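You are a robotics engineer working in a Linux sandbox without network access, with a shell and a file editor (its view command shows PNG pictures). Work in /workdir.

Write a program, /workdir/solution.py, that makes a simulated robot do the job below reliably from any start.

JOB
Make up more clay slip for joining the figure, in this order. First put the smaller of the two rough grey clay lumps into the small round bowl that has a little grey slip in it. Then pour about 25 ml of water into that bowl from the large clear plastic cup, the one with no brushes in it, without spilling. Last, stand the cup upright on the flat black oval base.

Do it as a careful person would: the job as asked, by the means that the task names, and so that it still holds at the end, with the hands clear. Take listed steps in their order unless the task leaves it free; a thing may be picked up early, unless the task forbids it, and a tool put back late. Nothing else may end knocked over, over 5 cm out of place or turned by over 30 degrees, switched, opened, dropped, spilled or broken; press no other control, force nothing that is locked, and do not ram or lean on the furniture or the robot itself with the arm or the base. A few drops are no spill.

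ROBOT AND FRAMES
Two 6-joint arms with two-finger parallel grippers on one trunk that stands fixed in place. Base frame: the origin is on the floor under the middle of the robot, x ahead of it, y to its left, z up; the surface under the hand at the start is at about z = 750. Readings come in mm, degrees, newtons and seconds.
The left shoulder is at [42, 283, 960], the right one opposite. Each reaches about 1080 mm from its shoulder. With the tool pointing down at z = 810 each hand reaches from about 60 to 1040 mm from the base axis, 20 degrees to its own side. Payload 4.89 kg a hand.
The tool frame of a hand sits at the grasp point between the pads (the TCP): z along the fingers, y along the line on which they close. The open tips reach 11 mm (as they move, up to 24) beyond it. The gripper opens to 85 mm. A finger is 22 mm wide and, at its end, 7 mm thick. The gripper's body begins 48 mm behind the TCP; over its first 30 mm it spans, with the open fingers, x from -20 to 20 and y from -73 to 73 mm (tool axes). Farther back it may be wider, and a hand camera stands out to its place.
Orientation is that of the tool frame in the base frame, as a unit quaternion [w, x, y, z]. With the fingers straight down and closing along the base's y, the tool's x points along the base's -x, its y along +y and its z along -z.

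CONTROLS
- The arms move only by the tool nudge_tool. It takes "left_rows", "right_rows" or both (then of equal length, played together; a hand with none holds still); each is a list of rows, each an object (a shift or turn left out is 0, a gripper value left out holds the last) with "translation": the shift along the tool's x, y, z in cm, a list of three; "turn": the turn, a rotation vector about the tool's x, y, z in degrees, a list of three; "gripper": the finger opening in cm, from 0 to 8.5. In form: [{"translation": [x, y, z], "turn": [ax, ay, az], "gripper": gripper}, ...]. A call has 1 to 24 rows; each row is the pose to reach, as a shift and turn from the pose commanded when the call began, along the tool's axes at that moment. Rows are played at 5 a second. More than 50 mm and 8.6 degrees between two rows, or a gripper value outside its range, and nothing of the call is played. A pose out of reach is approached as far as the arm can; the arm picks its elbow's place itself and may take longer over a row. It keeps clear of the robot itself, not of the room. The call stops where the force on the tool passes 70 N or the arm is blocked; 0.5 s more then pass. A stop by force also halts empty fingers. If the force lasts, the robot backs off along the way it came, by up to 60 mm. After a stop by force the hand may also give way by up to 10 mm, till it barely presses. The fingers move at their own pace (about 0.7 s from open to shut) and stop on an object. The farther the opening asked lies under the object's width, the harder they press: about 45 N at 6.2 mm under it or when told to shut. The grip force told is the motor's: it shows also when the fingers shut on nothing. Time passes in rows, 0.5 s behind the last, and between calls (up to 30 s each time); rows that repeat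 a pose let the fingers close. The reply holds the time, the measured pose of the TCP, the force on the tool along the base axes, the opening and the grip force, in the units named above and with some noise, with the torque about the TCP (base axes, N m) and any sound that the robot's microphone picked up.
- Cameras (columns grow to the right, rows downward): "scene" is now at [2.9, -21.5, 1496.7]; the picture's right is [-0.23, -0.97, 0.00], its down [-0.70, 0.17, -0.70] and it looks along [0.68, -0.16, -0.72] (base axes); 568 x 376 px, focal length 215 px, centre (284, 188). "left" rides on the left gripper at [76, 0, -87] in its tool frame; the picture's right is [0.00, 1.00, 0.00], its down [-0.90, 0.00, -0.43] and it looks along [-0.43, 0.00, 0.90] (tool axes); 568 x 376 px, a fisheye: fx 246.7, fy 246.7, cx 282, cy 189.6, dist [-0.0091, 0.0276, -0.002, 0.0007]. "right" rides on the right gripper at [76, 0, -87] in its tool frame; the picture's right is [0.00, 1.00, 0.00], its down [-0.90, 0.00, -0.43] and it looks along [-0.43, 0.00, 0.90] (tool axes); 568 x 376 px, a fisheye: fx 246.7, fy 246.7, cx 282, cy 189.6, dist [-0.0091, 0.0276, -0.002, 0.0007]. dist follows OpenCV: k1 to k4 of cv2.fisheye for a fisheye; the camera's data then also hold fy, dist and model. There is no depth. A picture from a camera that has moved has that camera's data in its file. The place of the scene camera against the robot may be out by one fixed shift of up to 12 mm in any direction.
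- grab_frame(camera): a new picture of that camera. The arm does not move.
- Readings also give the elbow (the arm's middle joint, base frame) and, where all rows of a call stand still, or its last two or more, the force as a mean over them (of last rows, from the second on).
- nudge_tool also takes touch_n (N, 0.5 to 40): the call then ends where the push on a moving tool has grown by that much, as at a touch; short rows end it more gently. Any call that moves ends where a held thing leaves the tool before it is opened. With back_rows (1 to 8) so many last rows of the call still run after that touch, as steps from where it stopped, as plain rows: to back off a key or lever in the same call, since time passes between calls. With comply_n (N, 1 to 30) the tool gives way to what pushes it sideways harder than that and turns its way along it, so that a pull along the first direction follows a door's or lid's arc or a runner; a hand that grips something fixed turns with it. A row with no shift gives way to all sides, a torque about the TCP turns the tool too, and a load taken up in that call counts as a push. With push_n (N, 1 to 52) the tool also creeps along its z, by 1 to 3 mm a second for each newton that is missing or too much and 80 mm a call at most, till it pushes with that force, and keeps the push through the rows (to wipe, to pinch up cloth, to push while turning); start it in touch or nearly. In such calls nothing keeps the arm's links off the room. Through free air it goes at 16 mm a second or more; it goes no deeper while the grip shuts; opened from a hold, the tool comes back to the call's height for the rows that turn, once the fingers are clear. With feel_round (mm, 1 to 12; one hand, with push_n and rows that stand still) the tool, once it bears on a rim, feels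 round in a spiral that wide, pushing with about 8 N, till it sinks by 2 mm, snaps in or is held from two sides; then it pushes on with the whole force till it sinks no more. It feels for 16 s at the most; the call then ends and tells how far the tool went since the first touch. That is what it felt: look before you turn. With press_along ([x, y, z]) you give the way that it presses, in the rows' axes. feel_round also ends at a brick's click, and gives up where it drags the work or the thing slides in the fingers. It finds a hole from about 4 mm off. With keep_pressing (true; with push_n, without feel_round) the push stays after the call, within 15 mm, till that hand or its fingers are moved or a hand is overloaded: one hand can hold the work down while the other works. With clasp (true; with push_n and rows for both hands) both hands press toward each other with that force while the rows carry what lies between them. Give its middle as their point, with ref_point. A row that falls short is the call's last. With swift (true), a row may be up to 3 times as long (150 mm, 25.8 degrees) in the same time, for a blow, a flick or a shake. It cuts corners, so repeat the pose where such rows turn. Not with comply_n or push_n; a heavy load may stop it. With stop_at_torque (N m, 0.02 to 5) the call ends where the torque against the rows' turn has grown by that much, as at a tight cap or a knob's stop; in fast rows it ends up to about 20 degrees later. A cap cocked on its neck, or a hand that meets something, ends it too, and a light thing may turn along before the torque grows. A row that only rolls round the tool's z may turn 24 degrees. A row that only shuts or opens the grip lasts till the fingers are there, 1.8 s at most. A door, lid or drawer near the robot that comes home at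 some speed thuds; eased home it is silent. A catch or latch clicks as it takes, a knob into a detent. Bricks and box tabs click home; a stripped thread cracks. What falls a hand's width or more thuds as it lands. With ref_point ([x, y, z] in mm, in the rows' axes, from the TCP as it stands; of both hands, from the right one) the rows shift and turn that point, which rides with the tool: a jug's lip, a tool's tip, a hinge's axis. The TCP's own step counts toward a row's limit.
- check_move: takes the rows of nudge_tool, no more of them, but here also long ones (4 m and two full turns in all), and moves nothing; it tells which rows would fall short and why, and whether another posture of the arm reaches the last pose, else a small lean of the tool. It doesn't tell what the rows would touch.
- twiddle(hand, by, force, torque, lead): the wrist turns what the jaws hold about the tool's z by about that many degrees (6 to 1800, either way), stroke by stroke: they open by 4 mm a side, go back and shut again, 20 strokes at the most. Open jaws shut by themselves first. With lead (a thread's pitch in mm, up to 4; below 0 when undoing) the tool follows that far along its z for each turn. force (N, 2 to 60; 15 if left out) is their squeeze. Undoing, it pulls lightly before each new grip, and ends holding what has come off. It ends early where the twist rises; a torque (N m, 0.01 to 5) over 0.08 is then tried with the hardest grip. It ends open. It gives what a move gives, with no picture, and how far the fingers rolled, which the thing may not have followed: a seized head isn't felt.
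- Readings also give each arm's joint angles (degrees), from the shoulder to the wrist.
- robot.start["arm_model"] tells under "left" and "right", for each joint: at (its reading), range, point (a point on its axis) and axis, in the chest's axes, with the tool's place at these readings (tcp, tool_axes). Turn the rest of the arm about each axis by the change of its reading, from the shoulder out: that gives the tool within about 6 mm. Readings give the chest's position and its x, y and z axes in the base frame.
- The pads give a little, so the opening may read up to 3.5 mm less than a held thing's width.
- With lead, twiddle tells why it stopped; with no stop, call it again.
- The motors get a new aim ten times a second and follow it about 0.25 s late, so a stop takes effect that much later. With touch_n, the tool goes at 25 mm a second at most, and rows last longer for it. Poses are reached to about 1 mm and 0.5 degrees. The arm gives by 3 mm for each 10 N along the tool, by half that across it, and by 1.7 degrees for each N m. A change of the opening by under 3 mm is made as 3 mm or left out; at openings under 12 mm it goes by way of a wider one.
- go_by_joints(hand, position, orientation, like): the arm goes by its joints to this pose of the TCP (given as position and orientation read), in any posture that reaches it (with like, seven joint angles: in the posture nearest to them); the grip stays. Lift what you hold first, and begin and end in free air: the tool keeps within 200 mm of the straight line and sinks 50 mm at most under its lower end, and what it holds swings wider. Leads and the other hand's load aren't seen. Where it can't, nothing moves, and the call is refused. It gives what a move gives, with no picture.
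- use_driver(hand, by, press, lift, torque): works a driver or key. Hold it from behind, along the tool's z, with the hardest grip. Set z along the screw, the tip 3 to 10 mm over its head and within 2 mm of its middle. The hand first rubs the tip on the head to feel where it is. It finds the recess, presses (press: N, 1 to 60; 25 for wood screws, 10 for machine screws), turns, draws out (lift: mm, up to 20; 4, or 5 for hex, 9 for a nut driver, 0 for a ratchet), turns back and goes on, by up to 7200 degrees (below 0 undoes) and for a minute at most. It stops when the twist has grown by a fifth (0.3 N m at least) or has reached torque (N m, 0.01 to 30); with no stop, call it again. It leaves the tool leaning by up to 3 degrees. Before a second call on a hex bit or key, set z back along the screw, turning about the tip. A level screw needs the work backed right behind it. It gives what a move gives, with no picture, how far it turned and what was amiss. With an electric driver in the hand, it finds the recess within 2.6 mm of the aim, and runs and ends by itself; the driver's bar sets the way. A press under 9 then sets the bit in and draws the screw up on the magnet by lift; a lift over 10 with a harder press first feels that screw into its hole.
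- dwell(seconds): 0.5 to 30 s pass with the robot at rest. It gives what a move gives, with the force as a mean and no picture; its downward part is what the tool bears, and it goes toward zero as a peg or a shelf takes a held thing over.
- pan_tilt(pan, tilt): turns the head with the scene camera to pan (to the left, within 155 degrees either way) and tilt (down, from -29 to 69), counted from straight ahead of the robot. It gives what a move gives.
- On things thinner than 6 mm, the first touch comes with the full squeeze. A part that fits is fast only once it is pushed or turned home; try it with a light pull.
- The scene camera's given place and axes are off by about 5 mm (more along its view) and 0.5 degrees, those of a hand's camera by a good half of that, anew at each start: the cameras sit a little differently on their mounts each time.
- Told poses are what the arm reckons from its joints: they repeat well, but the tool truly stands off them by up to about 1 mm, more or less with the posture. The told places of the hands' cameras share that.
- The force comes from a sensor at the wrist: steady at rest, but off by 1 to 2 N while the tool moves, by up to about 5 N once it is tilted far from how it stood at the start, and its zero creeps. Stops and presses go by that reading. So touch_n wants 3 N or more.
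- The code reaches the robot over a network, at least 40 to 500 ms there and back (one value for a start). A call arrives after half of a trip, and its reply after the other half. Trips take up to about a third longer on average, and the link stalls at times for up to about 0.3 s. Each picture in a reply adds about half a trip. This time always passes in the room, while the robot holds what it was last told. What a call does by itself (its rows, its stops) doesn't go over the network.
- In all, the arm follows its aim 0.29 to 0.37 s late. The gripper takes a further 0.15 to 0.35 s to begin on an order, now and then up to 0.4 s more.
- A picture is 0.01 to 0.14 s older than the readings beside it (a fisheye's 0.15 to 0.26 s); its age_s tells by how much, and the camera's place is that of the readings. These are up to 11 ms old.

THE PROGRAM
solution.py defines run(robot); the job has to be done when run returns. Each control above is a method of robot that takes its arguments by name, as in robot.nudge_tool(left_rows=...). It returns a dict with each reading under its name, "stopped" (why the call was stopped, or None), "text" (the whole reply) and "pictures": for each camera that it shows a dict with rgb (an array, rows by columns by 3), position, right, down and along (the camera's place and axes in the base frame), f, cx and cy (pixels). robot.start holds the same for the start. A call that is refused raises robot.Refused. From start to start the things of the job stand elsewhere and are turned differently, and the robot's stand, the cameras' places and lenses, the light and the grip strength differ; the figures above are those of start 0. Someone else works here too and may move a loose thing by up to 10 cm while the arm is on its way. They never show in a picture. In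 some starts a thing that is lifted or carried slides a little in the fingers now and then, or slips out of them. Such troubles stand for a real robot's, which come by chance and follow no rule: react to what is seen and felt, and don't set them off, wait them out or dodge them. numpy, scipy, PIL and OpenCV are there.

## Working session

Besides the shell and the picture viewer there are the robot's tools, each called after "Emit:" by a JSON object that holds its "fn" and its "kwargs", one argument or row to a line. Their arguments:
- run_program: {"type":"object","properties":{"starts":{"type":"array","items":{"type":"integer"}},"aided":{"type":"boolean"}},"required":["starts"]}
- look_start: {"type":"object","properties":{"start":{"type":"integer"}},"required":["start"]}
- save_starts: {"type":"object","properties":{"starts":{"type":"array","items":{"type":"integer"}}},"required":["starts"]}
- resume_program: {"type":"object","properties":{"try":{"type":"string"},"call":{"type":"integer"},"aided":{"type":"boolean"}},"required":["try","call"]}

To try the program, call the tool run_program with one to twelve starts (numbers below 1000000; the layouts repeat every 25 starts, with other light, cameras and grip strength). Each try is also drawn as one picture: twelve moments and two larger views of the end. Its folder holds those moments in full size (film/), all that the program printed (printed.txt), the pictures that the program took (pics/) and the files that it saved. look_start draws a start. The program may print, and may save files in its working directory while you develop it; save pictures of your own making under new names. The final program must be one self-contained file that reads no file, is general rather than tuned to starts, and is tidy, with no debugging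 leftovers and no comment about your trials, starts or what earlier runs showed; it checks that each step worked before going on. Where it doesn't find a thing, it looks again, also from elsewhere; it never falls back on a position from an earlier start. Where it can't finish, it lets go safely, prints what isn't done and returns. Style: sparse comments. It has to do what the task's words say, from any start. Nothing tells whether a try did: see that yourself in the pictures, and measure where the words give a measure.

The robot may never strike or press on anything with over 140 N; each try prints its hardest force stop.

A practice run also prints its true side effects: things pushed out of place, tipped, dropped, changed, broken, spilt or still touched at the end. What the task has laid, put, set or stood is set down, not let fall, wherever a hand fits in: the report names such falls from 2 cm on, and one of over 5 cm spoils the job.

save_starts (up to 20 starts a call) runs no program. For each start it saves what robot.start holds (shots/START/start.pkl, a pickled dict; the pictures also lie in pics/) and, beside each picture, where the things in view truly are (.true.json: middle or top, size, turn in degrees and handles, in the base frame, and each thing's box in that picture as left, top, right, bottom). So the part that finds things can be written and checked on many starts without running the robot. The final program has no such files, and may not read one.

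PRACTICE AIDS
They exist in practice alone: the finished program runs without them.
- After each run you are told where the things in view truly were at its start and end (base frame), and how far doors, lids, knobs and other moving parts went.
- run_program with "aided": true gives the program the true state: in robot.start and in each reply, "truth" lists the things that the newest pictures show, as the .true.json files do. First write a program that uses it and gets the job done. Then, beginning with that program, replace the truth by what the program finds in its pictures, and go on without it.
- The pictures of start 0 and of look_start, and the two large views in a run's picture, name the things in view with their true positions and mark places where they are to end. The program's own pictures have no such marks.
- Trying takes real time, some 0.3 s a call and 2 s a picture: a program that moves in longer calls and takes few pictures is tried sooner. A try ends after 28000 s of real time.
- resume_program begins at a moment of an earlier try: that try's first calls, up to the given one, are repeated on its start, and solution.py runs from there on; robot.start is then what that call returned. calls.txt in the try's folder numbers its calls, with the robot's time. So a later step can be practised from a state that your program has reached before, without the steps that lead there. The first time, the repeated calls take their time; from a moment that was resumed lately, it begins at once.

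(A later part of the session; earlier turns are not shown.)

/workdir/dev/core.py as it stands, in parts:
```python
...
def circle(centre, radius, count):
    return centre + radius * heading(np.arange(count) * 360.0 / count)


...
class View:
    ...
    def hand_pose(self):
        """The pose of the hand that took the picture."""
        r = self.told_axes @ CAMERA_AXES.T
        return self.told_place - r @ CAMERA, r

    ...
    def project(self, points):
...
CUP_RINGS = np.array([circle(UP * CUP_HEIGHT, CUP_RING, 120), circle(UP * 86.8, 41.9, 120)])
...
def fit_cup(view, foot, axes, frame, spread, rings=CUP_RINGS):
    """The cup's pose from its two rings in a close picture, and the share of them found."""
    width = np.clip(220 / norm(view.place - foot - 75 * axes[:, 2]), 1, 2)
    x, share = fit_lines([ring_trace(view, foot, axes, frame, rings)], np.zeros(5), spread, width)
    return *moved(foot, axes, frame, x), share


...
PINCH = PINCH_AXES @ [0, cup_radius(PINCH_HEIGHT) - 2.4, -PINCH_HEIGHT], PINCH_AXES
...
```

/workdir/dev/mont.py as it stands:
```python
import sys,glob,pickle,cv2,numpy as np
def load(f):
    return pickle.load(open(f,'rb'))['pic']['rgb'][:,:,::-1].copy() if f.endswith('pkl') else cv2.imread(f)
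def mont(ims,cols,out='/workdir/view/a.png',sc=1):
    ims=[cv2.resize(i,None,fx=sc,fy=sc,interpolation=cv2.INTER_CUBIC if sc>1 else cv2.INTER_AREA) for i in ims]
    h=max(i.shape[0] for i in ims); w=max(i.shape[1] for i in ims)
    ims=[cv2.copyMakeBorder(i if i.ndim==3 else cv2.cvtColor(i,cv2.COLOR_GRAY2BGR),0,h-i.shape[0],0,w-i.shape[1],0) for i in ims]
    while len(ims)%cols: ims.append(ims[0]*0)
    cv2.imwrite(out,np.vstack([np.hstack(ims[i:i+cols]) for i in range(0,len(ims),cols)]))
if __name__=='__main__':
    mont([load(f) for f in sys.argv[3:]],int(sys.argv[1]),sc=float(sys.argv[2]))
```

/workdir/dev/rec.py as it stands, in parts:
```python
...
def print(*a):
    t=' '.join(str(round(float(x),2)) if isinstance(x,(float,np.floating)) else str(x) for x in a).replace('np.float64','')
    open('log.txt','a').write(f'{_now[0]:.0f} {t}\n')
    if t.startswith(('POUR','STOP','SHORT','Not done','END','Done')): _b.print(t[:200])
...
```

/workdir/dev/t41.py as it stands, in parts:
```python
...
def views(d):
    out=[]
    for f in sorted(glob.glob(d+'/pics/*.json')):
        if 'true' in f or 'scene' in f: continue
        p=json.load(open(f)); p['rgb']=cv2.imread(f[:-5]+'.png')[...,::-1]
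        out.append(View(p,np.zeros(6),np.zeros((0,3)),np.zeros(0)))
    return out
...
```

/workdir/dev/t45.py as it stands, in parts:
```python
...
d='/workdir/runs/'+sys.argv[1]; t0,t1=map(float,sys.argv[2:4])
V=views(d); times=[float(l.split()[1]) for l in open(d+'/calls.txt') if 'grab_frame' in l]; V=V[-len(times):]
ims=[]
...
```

View /workdir/view/a.png

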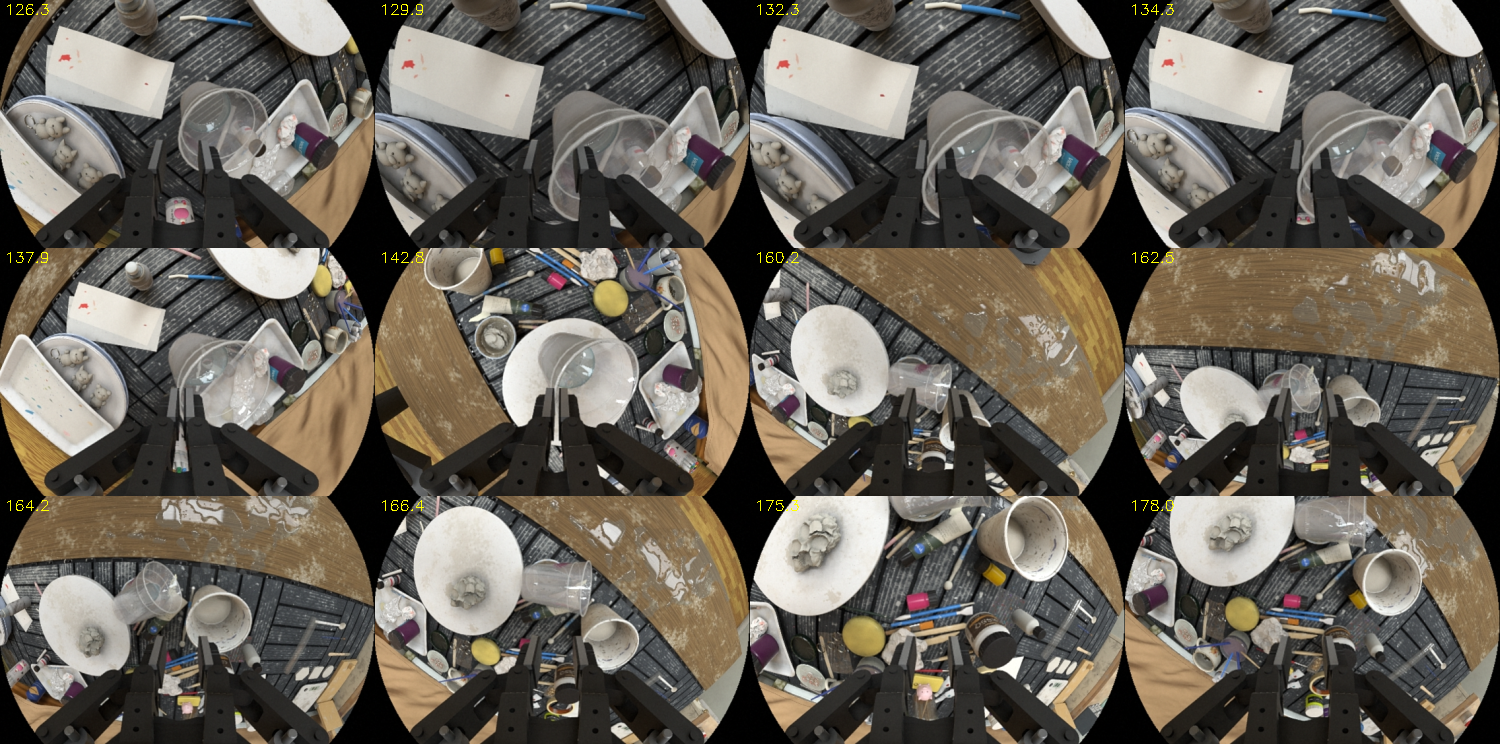

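```bash
cd /workdir/dev; cat > t46.py <<'EOF'
exec(open('t41.py').read().split("rows=[]")[0])
d='/workdir/runs/050_start2011'
V=views(d); times=[float(l.split()[1]) for l in open(d+'/calls.txt') if 'grab_frame' in l]; V=V[-len(times):]
ims=[]
for v,t in zip(V,times):
    if 132<=t<=143:
        p,r=v.hand_pose(); out=[]
        for down in (0,10,20,30,40):
          for sp in (5,9):
            pose=p+down*r[:,2]+r@PINCH[0],r@PINCH[1]
            for s in (sp,1.5): *pose,share=fit_cup(v,*pose,(p,r),s*np.array([0.4,0.1,1,0.05,0.7]))
            out.append((share,down,pose))
        share,down,pose=max(out,key=lambda o:o[0]); h=(pose[0]-p)@r,r.T@pose[1]
        print(t,[round(o[0],2) for o in out],(h[0]+95*h[1][:,2]).round(1),(h[1][:,2]*57.3).round(1)[:2])
        im=cv2.resize(v.rgb[120:,200:480,::-1],None,fx=2.4,fy=2.4,interpolation=cv2.INTER_CUBIC)
        for q in (v.project(pose[0]+CUP_RINGS[:,::4].reshape(-1,3)@pose[1].T)-[200,120]+.5)*2.4: cv2.circle(im,tuple(q.astype(int).tolist()),1,(0,0,255),-1)
        cv2.putText(im,str(t),(4,14),0,0.5,(0,255,255),1); ims.append(im)
cv2.imwrite('/workdir/view/a.png',np.vstack([np.hstack(ims[:2]),np.hstack(ims[2:4])]))
EOF
python3 t46.py | sed 's/np.float64//g' && echo ok
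```

```text
132.3 [(0.56), (0.68), (0.54), (0.67), (0.54), (0.68), (0.34), (0.52), (0.37), (0.55)] [ 1.1 36.3 -3.1] [1.2 7.6]
134.3 [(0.47), (0.51), (0.52), (0.51), (0.53), (0.68), (0.42), (0.52), (0.4), (0.51)] [ 1.1 36.3 -2.9] [1.  8.1]
137.9 [(0.45), (0.5), (0.51), (0.49), (0.49), (0.52), (0.51), (0.51), (0.53), (0.57)] [-0.6 39.  54.8] [-1.9  8.9]
142.8 [(0.47), (0.51), (0.45), (0.48), (0.52), (0.49), (0.57), (0.52), (0.51), (0.53)] [ 5.8 39.  24.9] [0.7 7.8]
ok
```

View /workdir/view/a.png

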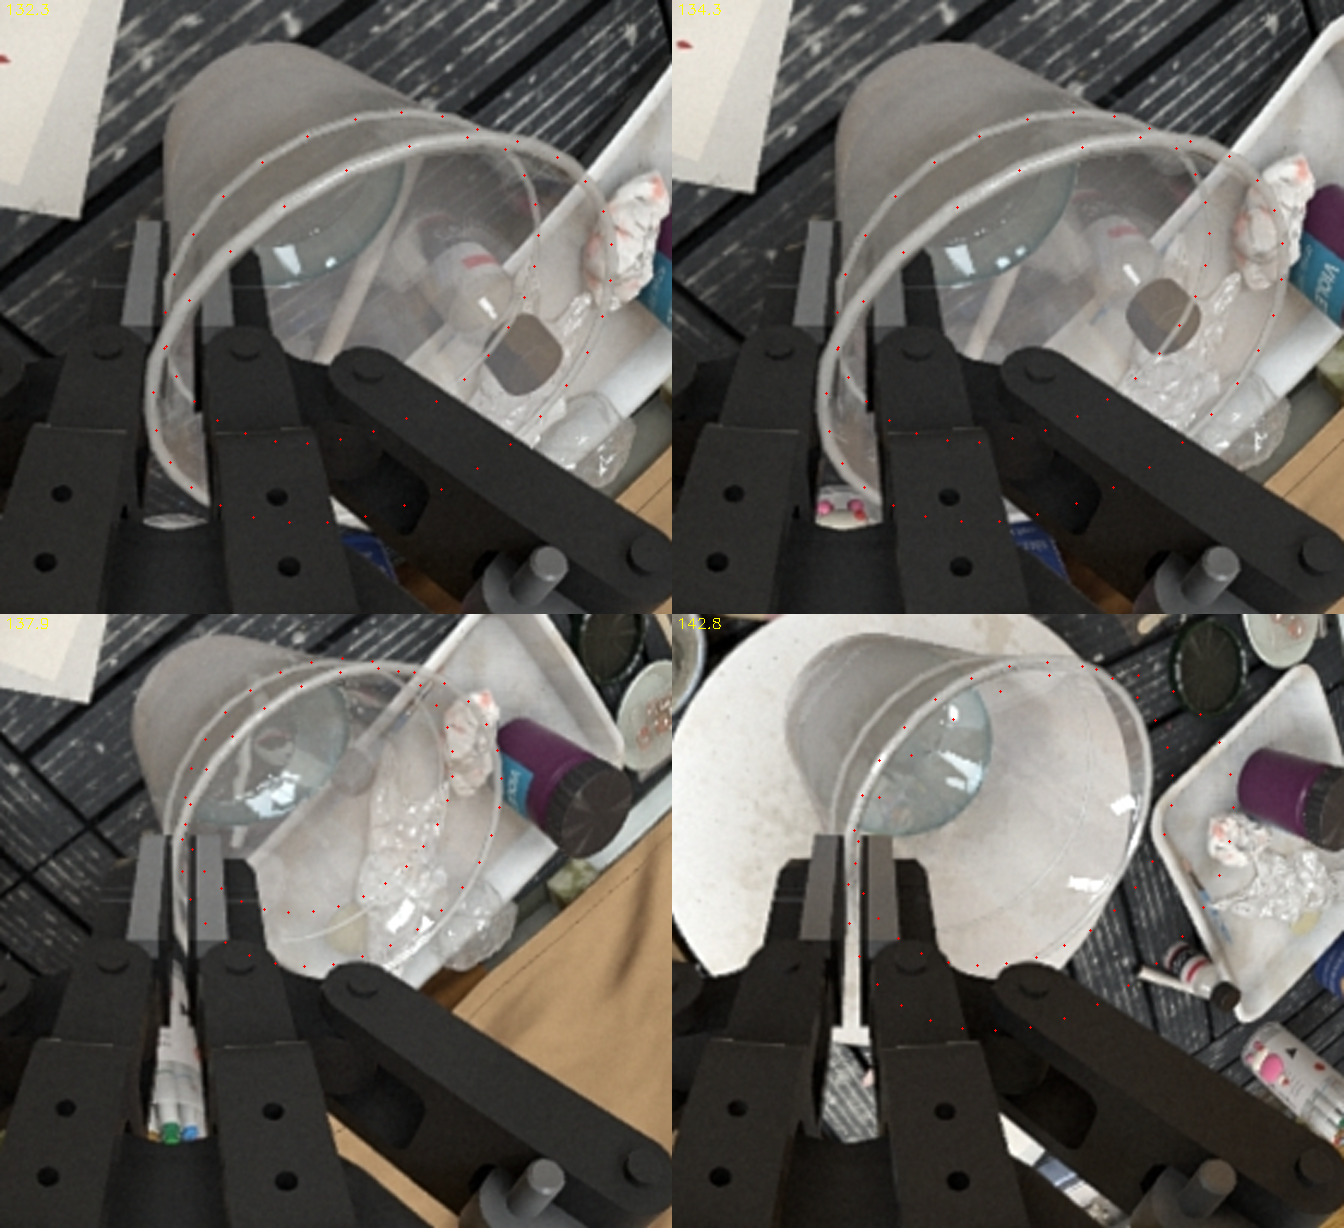

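```bash
cd /workdir/dev; cat > t47.py <<'EOF'
from off import *
import re
for d in sorted(glob.glob('/workdir/runs/04[34578]*')):
    log=open(d+'/log.txt').read()
    for part in log.split(' pinch ')[1:]:
        w0=float(part.split()[0]); W=np.array([[float(x) for x in m] for m in re.findall(r'watch (?:\d )?(\S+) \[.*\] (\S+) (\S+) (\S+)\n',part)])
        if len(W): print(d[14:],w0,'share',W[0,0],W[:,0].min(),'dw',round(W[:,2].min()-w0,1),round(W[:,2].max()-w0,1),'ch',W[:,1].max(),end=' | ')
    print()
EOF
python3 t47.py; awk '$1>=30 && $1<=100{printf "%s %s %s|", $1,$2,substr($4,1,1)}' ../runs/050_start1100/calls.txt
```

```text
043_start10 6.1 share 0.74 0.7 dw 0.0 0.0 ch 1.8 | 
043_start12 6.5 share 0.73 0.68 dw -1.7 0.0 ch 4.3 | 
043_start27 6.5 share 0.73 0.73 dw 0.0 0.0 ch 4.9 | 
043_start31 6.5 share 0.76 0.73 dw -1.2 0.0 ch 3.9 | 
043_start8 6.4 share 0.76 0.68 dw -1.6 0.0 ch 3.6 | 
043_start9 5.4 share 0.76 0.72 dw 0.0 0.0 ch 1.1 | 
044_start13 6.0 share 0.71 0.68 dw 0.0 0.0 ch 1.1 | 
044_start15 6.5 share 0.78 0.71 dw 0.0 0.0 ch 1.1 | 
044_start16 6.4 share 0.68 0.68 dw -0.4 0.0 ch 6.1 | 
044_start17 6.0 share 0.72 0.69 dw 0.0 0.0 ch 1.8 | 
044_start18 6.1 share 0.78 0.73 dw 0.0 0.0 ch 2.2 | 
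044_start19 6.5 share 0.76 0.7 dw -1.7 0.0 ch 4.1 | 
044_start21 6.4 share 0.77 0.68 dw 0.0 0.0 ch 1.7 | 
044_start22 5.9 share 0.78 0.69 dw 0.0 0.0 ch 1.3 | 
044_start23 5.6 share 0.77 0.71 dw 0.0 0.0 ch 0.4 | 
044_start24 5.9 share 0.74 0.65 dw 0.0 0.0 ch 1.1 | 

045_start1 5.2 share 0.78 0.69 dw 0.0 0.5 ch 0.9 | 

045_start23 5.6 share 0.57 0.57 dw -1.2 -0.8 ch 31.0 | 045_start23 6.0 share 0.8 0.64 dw 0.0 0.0 ch 0.9 | 

045_start4 6.0 share 0.76 0.7 dw -0.5 0.0 ch 2.0 | 045_start4 5.3 share 0.75 0.7 dw 0.0 0.0 ch 1.9 | 
047_start50 6.1 share 0.72 0.72 dw 0.0 0.0 ch 1.8 | 047_start50 6.1 share 0.78 0.69 dw 0.0 0.0 ch 2.6 | 

047_start53 6.0 share 0.75 0.68 dw -0.8 0.0 ch 5.5 | 
047_start64 5.6 share 0.78 0.7 dw -0.4 0.0 ch 7.7 | 

047_start73 5.6 share 0.69 0.68 dw -0.8 -0.8 ch 24.1 | 047_start73 5.6 share 0.72 0.67 dw 0.0 0.0 ch 2.8 | 
048_start52 5.3 share 0.65 0.65 dw 0.0 0.0 ch 1.8 | 
048_start56 5.5 share 0.64 0.64 dw -0.3 0.0 ch 1.3 | 048_start56 6.3 share 0.8 0.8 dw 0.0 0.0 ch 1.1 | 
048_start70 6.0 share 0.79 0.72 dw 0.0 0.0 ch 2.2 | 
30 47.0 g|31 50.4 n|32 50.5 g|33 66.3 n|34 68.5 n|35 68.6 g|36 70.4 n|37 72.5 n|38 74.6 n|39 76.8 n|40 78.9 n|41 80.8 n|42 82.8 n|43 87.5 n|44 87.7 g|45 89.3 n|46 91.6 n|47 93.7 n|48 95.1 n|49 97.2 n|50 100.1 n|51 102.4 n|52 105.0 n|53 105.1 g|54 108.2 n|55 108.3 g|56 110.5 n|57 110.6 g|58 112.0 n|59 112.1 g|60 114.4 n|61 114.5 g|62 119.8 n|63 122.7 n|64 123.8 n|65 123.9 g|66 126.8 n|67 127.1 g|68 130.8 n|69 130.9 g|70 133.1 n|71 133.2 g|72 135.3 n|73 135.4 g|74 138.6 n|75 138.8 g|76 144.4 n|77 149.7 n|78 149.9 g|79 153.0 n|80 155.2 n|81 155.3 g|82 157.8 n|83 157.9 g|84 160.6 n|85 160.7 g|86 165.1 n|87 170.6 n|88 174.7 n|89 177.5 n|90 179.6 n|91 179.7 g|92 182.3 n|93 182.5 g|94 184.9 n|95 185.1 g|96 189.6 n|97 193.9 n|98 196.4 n|99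 198.6 n|100 198.7 g|
```

```bash
cd /workdir; wc -l src/*.py; cat src/55_cupjob.py
```

```text
  179 src/10_base.py
  184 src/20_room.py
  256 src/30_arm.py
  227 src/40_find.py
  119 src/45_cup.py
  277 src/50_job.py
  373 src/55_cupjob.py
 1615 total

    # ------------------------------------------------------------ holding the cup

    def set_hold(self, foot, axes):
        """Notes how the cup sits in the hand, given its pose in the tool's axes. Returns its balls."""
        self.hold, balls = (foot, axes), cup_balls()
        return np.c_[foot + balls[:, :3] @ axes.T, balls[:, 3]]

    def held_pose(self, p, r):
        return p + r @ self.hold[0], r @ self.hold[1]

    def upright(self, foot, azimuth):
        """The hand's pose that holds the cup upright with its foot here."""
        r = spin(UP * azimuth) @ self.hold[1].T
        return foot - r @ self.hold[0], r

    def least_margin(self, hand, poses, tool=None):
        return self.rig.margins(hand, *map(np.array, zip(*poses)), tool).min()

    @staticmethod
    def way_out(p, r):
        """The poses by which the fingers leave the cup along its wall."""
        return [(p - back * r[:, 2], r) for back in WAY_OUT]

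    def plan_grasp(self, foot, shunned):
        """The hand and azimuth with most room to take the cup, pour from it and stand it."""
        loaded, options = np.vstack([hand_balls(5), self.set_hold(*PINCH)]), []
        for hand in HANDS:
            later = self.plan_stand(hand, self.base, loaded)[0]
            if not self.enough_water():
                later = min(later, self.plan_pour(hand, loaded)[0])
            natural = bearing(foot - self.rig.arms[hand].base)
            for azimuth in natural + np.arange(-150, 151, 10):
                p, r = self.upright(foot, azimuth)
                poses = self.way_out(p, r) + [(p + up * UP, r) for up in (80, 160)]
                room = min(self.least_margin(hand, poses, hand_balls(PINCH_OPEN)), 30) - abs(azimuth - natural) / 30
                room -= sum(8 * max(0, 1 - norm(heading(azimuth) - heading(a))) for a in shunned)
                options.append((room + min(later - 5, 0) - norm(foot - self.rig.arms[hand].base) / 50, hand, azimuth))
        rating, hand, azimuth = max(options)
        print("grasp", round(rating, 1), hand, round(azimuth), np.round(max(o for o in options if o[1] != hand)[::2]))  # dbg
        if rating < -25:
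            raise Halt("no room to take the cup and pour from it")
        return hand, azimuth

    def reach_cup(self, hand, foot, azimuth):
        """Brings the fingers down on both sides of the wall. Returns the cup's foot, or None."""
        rig = self.rig
        rig.travel(hand, *self.way_out(*self.upright(foot, azimuth))[-1])
        rig.grip(hand, PINCH_OPEN)
        for leg in (3, 2, 0):
            poses = self.way_out(*self.upright(foot, azimuth))
            touched = rig.slide(hand, *poses[leg], **({"touch_n": 4} if leg < 3 else {}))
            view = rig.look(hand).unmasked()
            seen, _, share = fit_cup(view, foot, np.eye(3), (foot, np.eye(3)), [3, 3, 0.3, 0.05, 0.05])
            print("reach", leg, bool(touched), seen - foot, round(share, 2))  # dbg
            if touched or share < 0.55 or norm(seen - foot) > (4, 4, 6, 12)[leg]:
                rig.slide(hand, *poses[-1], step=8)
                return None
            foot = at_height(seen, foot[2])
            if leg == 2 and not self.doubted:
                volume, clear = read_water(view, foot, np.eye(3))
                print("standing", volume, clear)  # dbg
                self.expected = volume if clear > 0.4 else None
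        return foot

    def lift_cup(self, hand, foot):
        """Pinches the wall and lifts the cup. False if there was no wall between the fingers."""
        rig = self.rig
        rig.grip(hand, 0)
        p, r = rig.pose(hand)
        print("pinch", rig.width(hand), rig.squeeze(hand))  # dbg
        if not rig.holding(hand) or rig.width(hand) > 12:
            return False
        rig.load[hand] = self.set_hold(PINCH[0] + r.T @ UP * (foot - p - r @ PINCH[0])[2], PINCH[1])
        self.hand, self.seat = hand, self.hold
        view = rig.look(hand).unmasked()
        self.rings = rings_as_seen(view, *self.held_pose(*view.hand_pose()))
        rig.slide(hand, p + UP * 20, r, step=4)
        self.watch_cup()
        rig.slide(hand, p + UP * 150, r)
        self.watch_cup()
        return True

    def take_cup(self):
        shunned = []
        for _ in range(6):
            near, self.cup = self.cup, self.scout.seek("clear cup", find_cup, self.cup)
            for spot in (near, self.cup):
                self.room.mark(spot, CUP_RING + 10, TABLE)
            if norm((self.cup - near)[:2]) > 8:
                shunned = []
            foot = at_height(self.cup, BASE_TOP if norm((self.cup - self.base)[:2]) < BASE_RADIUS else TABLE)
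            hand, azimuth = self.plan_grasp(foot, shunned)
            foot = self.reach_cup(hand, foot, azimuth)
            if foot is not None:
                if self.lift_cup(hand, foot):
                    return
                self.open_on_cup(hand)
            shunned.append(azimuth)
        raise Halt("the cup could not be taken")

    def open_on_cup(self, hand):
        rig = self.rig
        self.cup = at_height(self.held_pose(*rig.pose(hand))[0], TABLE + CUP_HEIGHT)
        rig.grip(hand, PINCH_OPEN)
        rig.load[hand], self.hand = np.zeros((0, 4)), None
        rig.slide(hand, *self.way_out(*rig.pose(hand))[-1], step=8)

    def watch_cup(self):
        """Looks how the cup sits in the fingers now. Returns the picture."""
        rig, hand = self.rig, self.hand
        if not rig.holding(hand):
            raise Dropped("the cup slipped out of the fingers")
        view, fits = rig.look(hand), []
        whole, (p, r) = view.unmasked(), view.hand_pose()
        for down, spread in ((0, 2), (0, 5), (10, 5), (20, 5), (5, 9), (17, 9)):
            pose = self.held_pose(p + down * r[:, 2], r)
            for scale in (spread, 1.5):
                *pose, share = fit_cup(whole, *pose, (p, r), scale * np.array([0.4, 0.1, 1, 0.05, 0.7]), self.rings)
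            fits.append((share, *pose))
            if share > 0.68:
                break
        share, foot, axes = max(fits, key=lambda fit: fit[0])
        hold = (foot - p) @ r, r.T @ axes
        print("  watch", len(fits), round(share, 2), (hold[0] + 95 * hold[1][:, 2]).round(1), (hold[1][:, 2] * 57.3).round(1)[:2], round(hold_change(hold, self.hold), 1), rig.width(hand), rig.squeeze(hand))  # dbg
        if share > 0.55 and hold_change(hold, self.hold) > 3.5:
            rig.load[hand] = self.set_hold(*hold)
        return view

    def has_slid(self):
        return hold_change(self.hold, self.seat) > SLIDE

    def carry_cup(self, p, r):
        self.rig.travel(self.hand, p, r, step=25, turn=6)

    def look_past_cup(self, name, finder, near, then):
        """Finds a thing near where it was, with the cup held beside it and the wrist turned for what follows."""
        rig, hand = self.rig, self.hand

        def joints(pose):
            return rig.arms[hand].solve(pose[0][None], pose[1][None])[0]

        for height in (130, 190, 250):
            poses = [self.upright(at_height(near, TABLE + height) + 45 * heading(a) + 140 * heading(a + 90), a)
                     for a in range(0, 360, 20)]
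            poses = [pose for pose in poses if self.least_margin(hand, [pose]) > 20]
            poses.sort(key=lambda pose: norm(joints(pose) - joints(then)))
            for pose in list(itertools.islice((pose for pose in poses[::3] if rig.route(hand, *pose)), 2)):
                self.carry_cup(*pose)
                found = finder([self.watch_cup()], near, 130)
                print("past", name, near, found)  # dbg
                if found is not None:
                    return found
        raise Halt(f"the {name} was not found again")

    # ------------------------------------------------------------ pouring

    def pouring_pose(self, plan, tilt):
        """The cup tipped over its far lip. That is past the bowl's middle, as water runs back along the wall."""
        azimuth, side, lift = plan
        way, (p, r) = heading(azimuth + side), self.upright(np.zeros(3), azimuth)
        tipped = spin(np.cross(UP, way) * tilt)
        ahead = np.interp(tilt, [64, 74], [26, 18])
        above = np.interp(tilt, [25, 45, 58, 70, 80], [115, 62, 24, 14, 10]) + lift
        lip = at_height(self.bowl + way * ahead, BOWL_TOP + above)
        return lip + tipped @ (p - way * CUP_RING - UP * CUP_HEIGHT), tipped @ r

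    def plan_pour(self, hand, tool=None):
        natural, options = bearing(self.bowl - self.rig.arms[hand].base), []
        for turn, side in itertools.product(range(-170, 171, 5), (75, 90)):
            for lift in range(28, -1, -4):
                plan = natural + turn, side, lift
                room = self.least_margin(hand, [self.pouring_pose(plan, t) for t in (34, 45, 58, 66, 74)], tool)
                options.append((min(room, 4) + min(room, 12) / 8 - abs(90 - side) / 15 - lift / 4 + 5, plan))
                if room < 4:
                    break
        return max(options)

    def go_to_bowl(self):
        """Looks where the bowl is now and brings the cup over it, tipped part way. Returns the plan."""
        near, then = self.bowl, self.pouring_pose(self.plan_pour(self.hand)[1], READING_TILT)
        self.bowl = self.look_past_cup("slip bowl", find_bowl, near, then)
        self.room.mark(near, BOWL_RING + 5, TABLE)
        self.room.mark(self.bowl, BOWL_RING + 3, BOWL_TOP)
        rating, plan = self.plan_pour(self.hand)
        print("pour plan", rating, plan)  # dbg
        if rating < -10:
            raise Halt("no room to pour")
        self.beside = self.rig.pose(self.hand)
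        self.carry_cup(*self.pouring_pose(plan, READING_TILT))
        return plan

    def measure_water(self, plan):
        """Millilitres in the cup (None if unclear), and whether the bowl was seen in its place."""
        readings, in_place = [], False
        for more in (0, 3, 6, 4.5, 1.5, -2):
            self.rig.slide(self.hand, *self.pouring_pose(plan, READING_TILT + more), settle=6)
            view = self.watch_cup()
            volume, clear = read_water(view.unmasked(), *self.held_pose(*view.hand_pose()))
            bowl = find_bowl([view], self.bowl, 30)
            print("water", more, round(volume, 1), round(clear, 2), bowl, self.bowl)  # dbg
            if bowl is not None:
                in_place = norm((bowl - self.bowl)[:2]) < 6
            if clear > 0.3:
                readings.append(volume)
            if self.has_slid() or len(readings) >= 3 and np.ptp(readings) < 3.5:
                break
        return mid_mean(readings) if readings else None, in_place

    def tip(self, plan, tilts):
        """Tips the cup through these tilts, from the reading tilt and back to it."""
        def steps(start, end, step):
            return np.linspace(start, end, int(abs(end - start) / step) + 2)[1:]

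        def play(part):
            return self.rig.move(self.hand, *zip(*[self.pouring_pose(plan, t) for t in part]))

        if not play(steps(READING_TILT, tilts[0], 1.5)):
            play(tilts[1:])
        print("tilt", max(tilts), tilts[-1], self.cup_tilt())  # dbg
        self.rig.look(self.hand)  # dbg
        play(steps(self.cup_tilt(), READING_TILT, 3))

    def cup_tilt(self):
        return np.degrees(np.arccos(self.held_pose(*self.rig.pose(self.hand))[1][2, 2]))

    def pouring_tilts(self, left):
        """Most of the water goes in a stream that runs out by itself, the rest in short nods."""
        if self.pours == 0:
            return tilt_holding(left - 0.75 * WATER) + 0.2 + np.minimum(0.28 * np.arange(-21, 20), 0)
        beyond = 2.55 - left / 55 + min(WATER - self.poured, 7) / 3.4 + 0.3 * self.dry_nods
        return tilt_holding(left) + beyond - np.append(np.linspace(6, 0, 13), [0, 0.7, 2, 4, 6])

    def enough_water(self):
        return self.poured > WATER - 2.2

    def book_reading(self, left):
        """Adds what has left the cup since it was last tipped. False if the reading cannot be trusted."""
        if left is None:
            return False
        if self.expected is not None and abs(left - self.expected) > 15:
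            self.expected, self.doubted = None, True
            return False
        if self.before_pour is not None:
            self.poured += self.before_pour - left
            self.dry_nods += self.before_pour - left < 1
        self.expected = self.before_pour = None
        print("pour left", round(left, 1), "poured", round(self.poured, 1))  # dbg
        return True

    def pour_water(self):
        """Pours in stages, and reads the water in the cup between them."""
        plan, sure = self.go_to_bowl(), False
        for _ in range(12):
            left, in_place = self.measure_water(plan)
            if not self.book_reading(left) or self.enough_water() or self.has_slid():
                break
            if in_place or sure:
                self.before_pour = left
                self.tip(plan, self.pouring_tilts(left))
                self.pours, sure = self.pours + 1, False
            else:
                self.carry_cup(*self.beside)
                near, plan = self.bowl, self.go_to_bowl()
                sure = norm((self.bowl - near)[:2]) < 5
        self.carry_cup(*self.beside)

    # ------------------------------------------------------------ standing the cup

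    def plan_stand(self, hand, foot, tool=None):
        natural, options = bearing(foot - self.rig.arms[hand].base), []
        for turn in range(-150, 151, 15):
            p, r = self.upright(foot, natural + turn)
            room = min(self.least_margin(hand, self.way_out(p, r), hand_balls(PINCH_OPEN)),
                       self.least_margin(hand, [(p + up * UP, r) for up in (35, 120)], tool), 25)
            options.append((room - 2 * norm((r - self.rig.pose(hand)[1])[:, 0]), natural + turn))
        return max(options)

    def hold_over(self, foot):
        """Brings the cup upright over this spot. Returns the azimuth and a picture."""
        rating, azimuth = self.plan_stand(self.hand, foot)
        print("stand", foot, rating, azimuth)  # dbg
        if rating < -3:
            raise Halt("no room to stand the cup")
        self.carry_cup(*self.upright(foot + 45 * UP, azimuth))
        return azimuth, self.watch_cup()

    def set_cup_down(self, foot, azimuth):
        rig, hand = self.rig, self.hand
        rig.slide(hand, *self.upright(foot + 14 * UP, azimuth), step=6)
        rig.slide(hand, *self.upright(foot - 10 * UP, azimuth), step=1.5, touch_n=3.5)
        print("down", bool(rig.state["stopped"]), self.held_pose(*rig.pose(hand))[0] - foot, rig.state[hand + "_contact_force"], rig.squeeze(hand))  # dbg
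        self.open_on_cup(hand)

    def put_cup_aside(self):
        """Stands the cup on the nearest bare wood where the hand has room."""
        here = self.rig.pose(self.hand)[0]
        spots = sorted((spot for spot in self.scout.bare if norm(spot - self.base) > 190),
                       key=lambda spot: norm(spot - here))
        if not spots:
            raise Halt("no bare spot to put the cup down")
        spot = max(spots[:24:2], key=lambda spot: min(self.plan_stand(self.hand, spot)[0], 15))
        self.set_cup_down(spot, self.hold_over(spot)[0])

    def stand_cup(self):
        """Stands the cup on the base and looks whether it is there."""
        scout = self.scout
        for again in range(4):
            near, self.base = self.base, self.look_past_cup("oval base", find_base, self.base, self.rig.pose(self.hand))
            azimuth, view = self.hold_over(self.base)
            seen = find_base([view], self.base, 40)
            if seen is not None and norm(seen - self.base) < 6 or again and norm(near - self.base) < 5:
                break
        self.set_cup_down(self.base, azimuth)
        views = scout.look_round(self.cup)
        cup, base = find_cup(views, self.cup, 150), find_base(views, self.cup, 40, least=0.35)
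        print("end", self.base, cup, base)  # dbg
        self.cup = scout.seek("clear cup", find_cup, self.cup) if cup is None else cup
        if base is None:
            base = find_base(views, self.base, 160)
        self.base = self.base if base is None else base
        return norm((self.cup - self.base)[:2]) < 12 and self.cup[2] > BASE_TOP + CUP_HEIGHT - 4.5

    def use_cup(self):
        for _ in range(5):
            try:
                self.take_cup()
                if not self.enough_water():
                    save(self, "c")  # dbg
                    self.pour_water()
                    save(self, "d")  # dbg
                if not self.enough_water():
                    self.put_cup_aside()
                elif self.stand_cup():
                    return
            except Dropped:
                print("STOP dropped")  # dbg
                self.open_on_cup(self.hand)
        raise Halt("the work with the cup failed time and again")

    def let_go(self):
        """Sets down whatever a hand still holds."""
        rig = self.rig
        if self.hand:
            self.put_cup_aside()
        for hand in HANDS:
            if len(rig.load[hand]):
                rig.travel(hand, at_height(self.lump.middle, PLATE_TOP + 70), rig.pose(hand)[1])
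                rig.slide(hand, rig.pose(hand)[0] - 50 * UP, step=4, touch_n=3.5)
                self.drop_back(hand)


def run(robot):
    robot = Rec(robot)  # dbg
    job, troubles = Job(robot), (Halt, robot.Refused, ValueError)
    undone = ["the small lump into the bowl", "25 ml of water into the bowl", "the cup onto the base"]
    try:
        job.get_bearings()
        save(job, "a")  # dbg
        job.put_lump_in_bowl()
        save(job, "b")  # dbg
        undone.pop(0)
        job.use_cup()
        print(f"Done: the lump and {job.poured:.0f} ml of water are in the bowl, the cup is on the base.")
    except troubles as trouble:
        if job.enough_water():
            undone.pop(0)
        print(f"Not done: {'; '.join(undone)} ({trouble}).")
        print(__import__("traceback").format_exc())  # dbg
        try:
            job.let_go()
        except troubles as trouble:
            print(f"Not done: setting down what the hand holds ({trouble}).")
```

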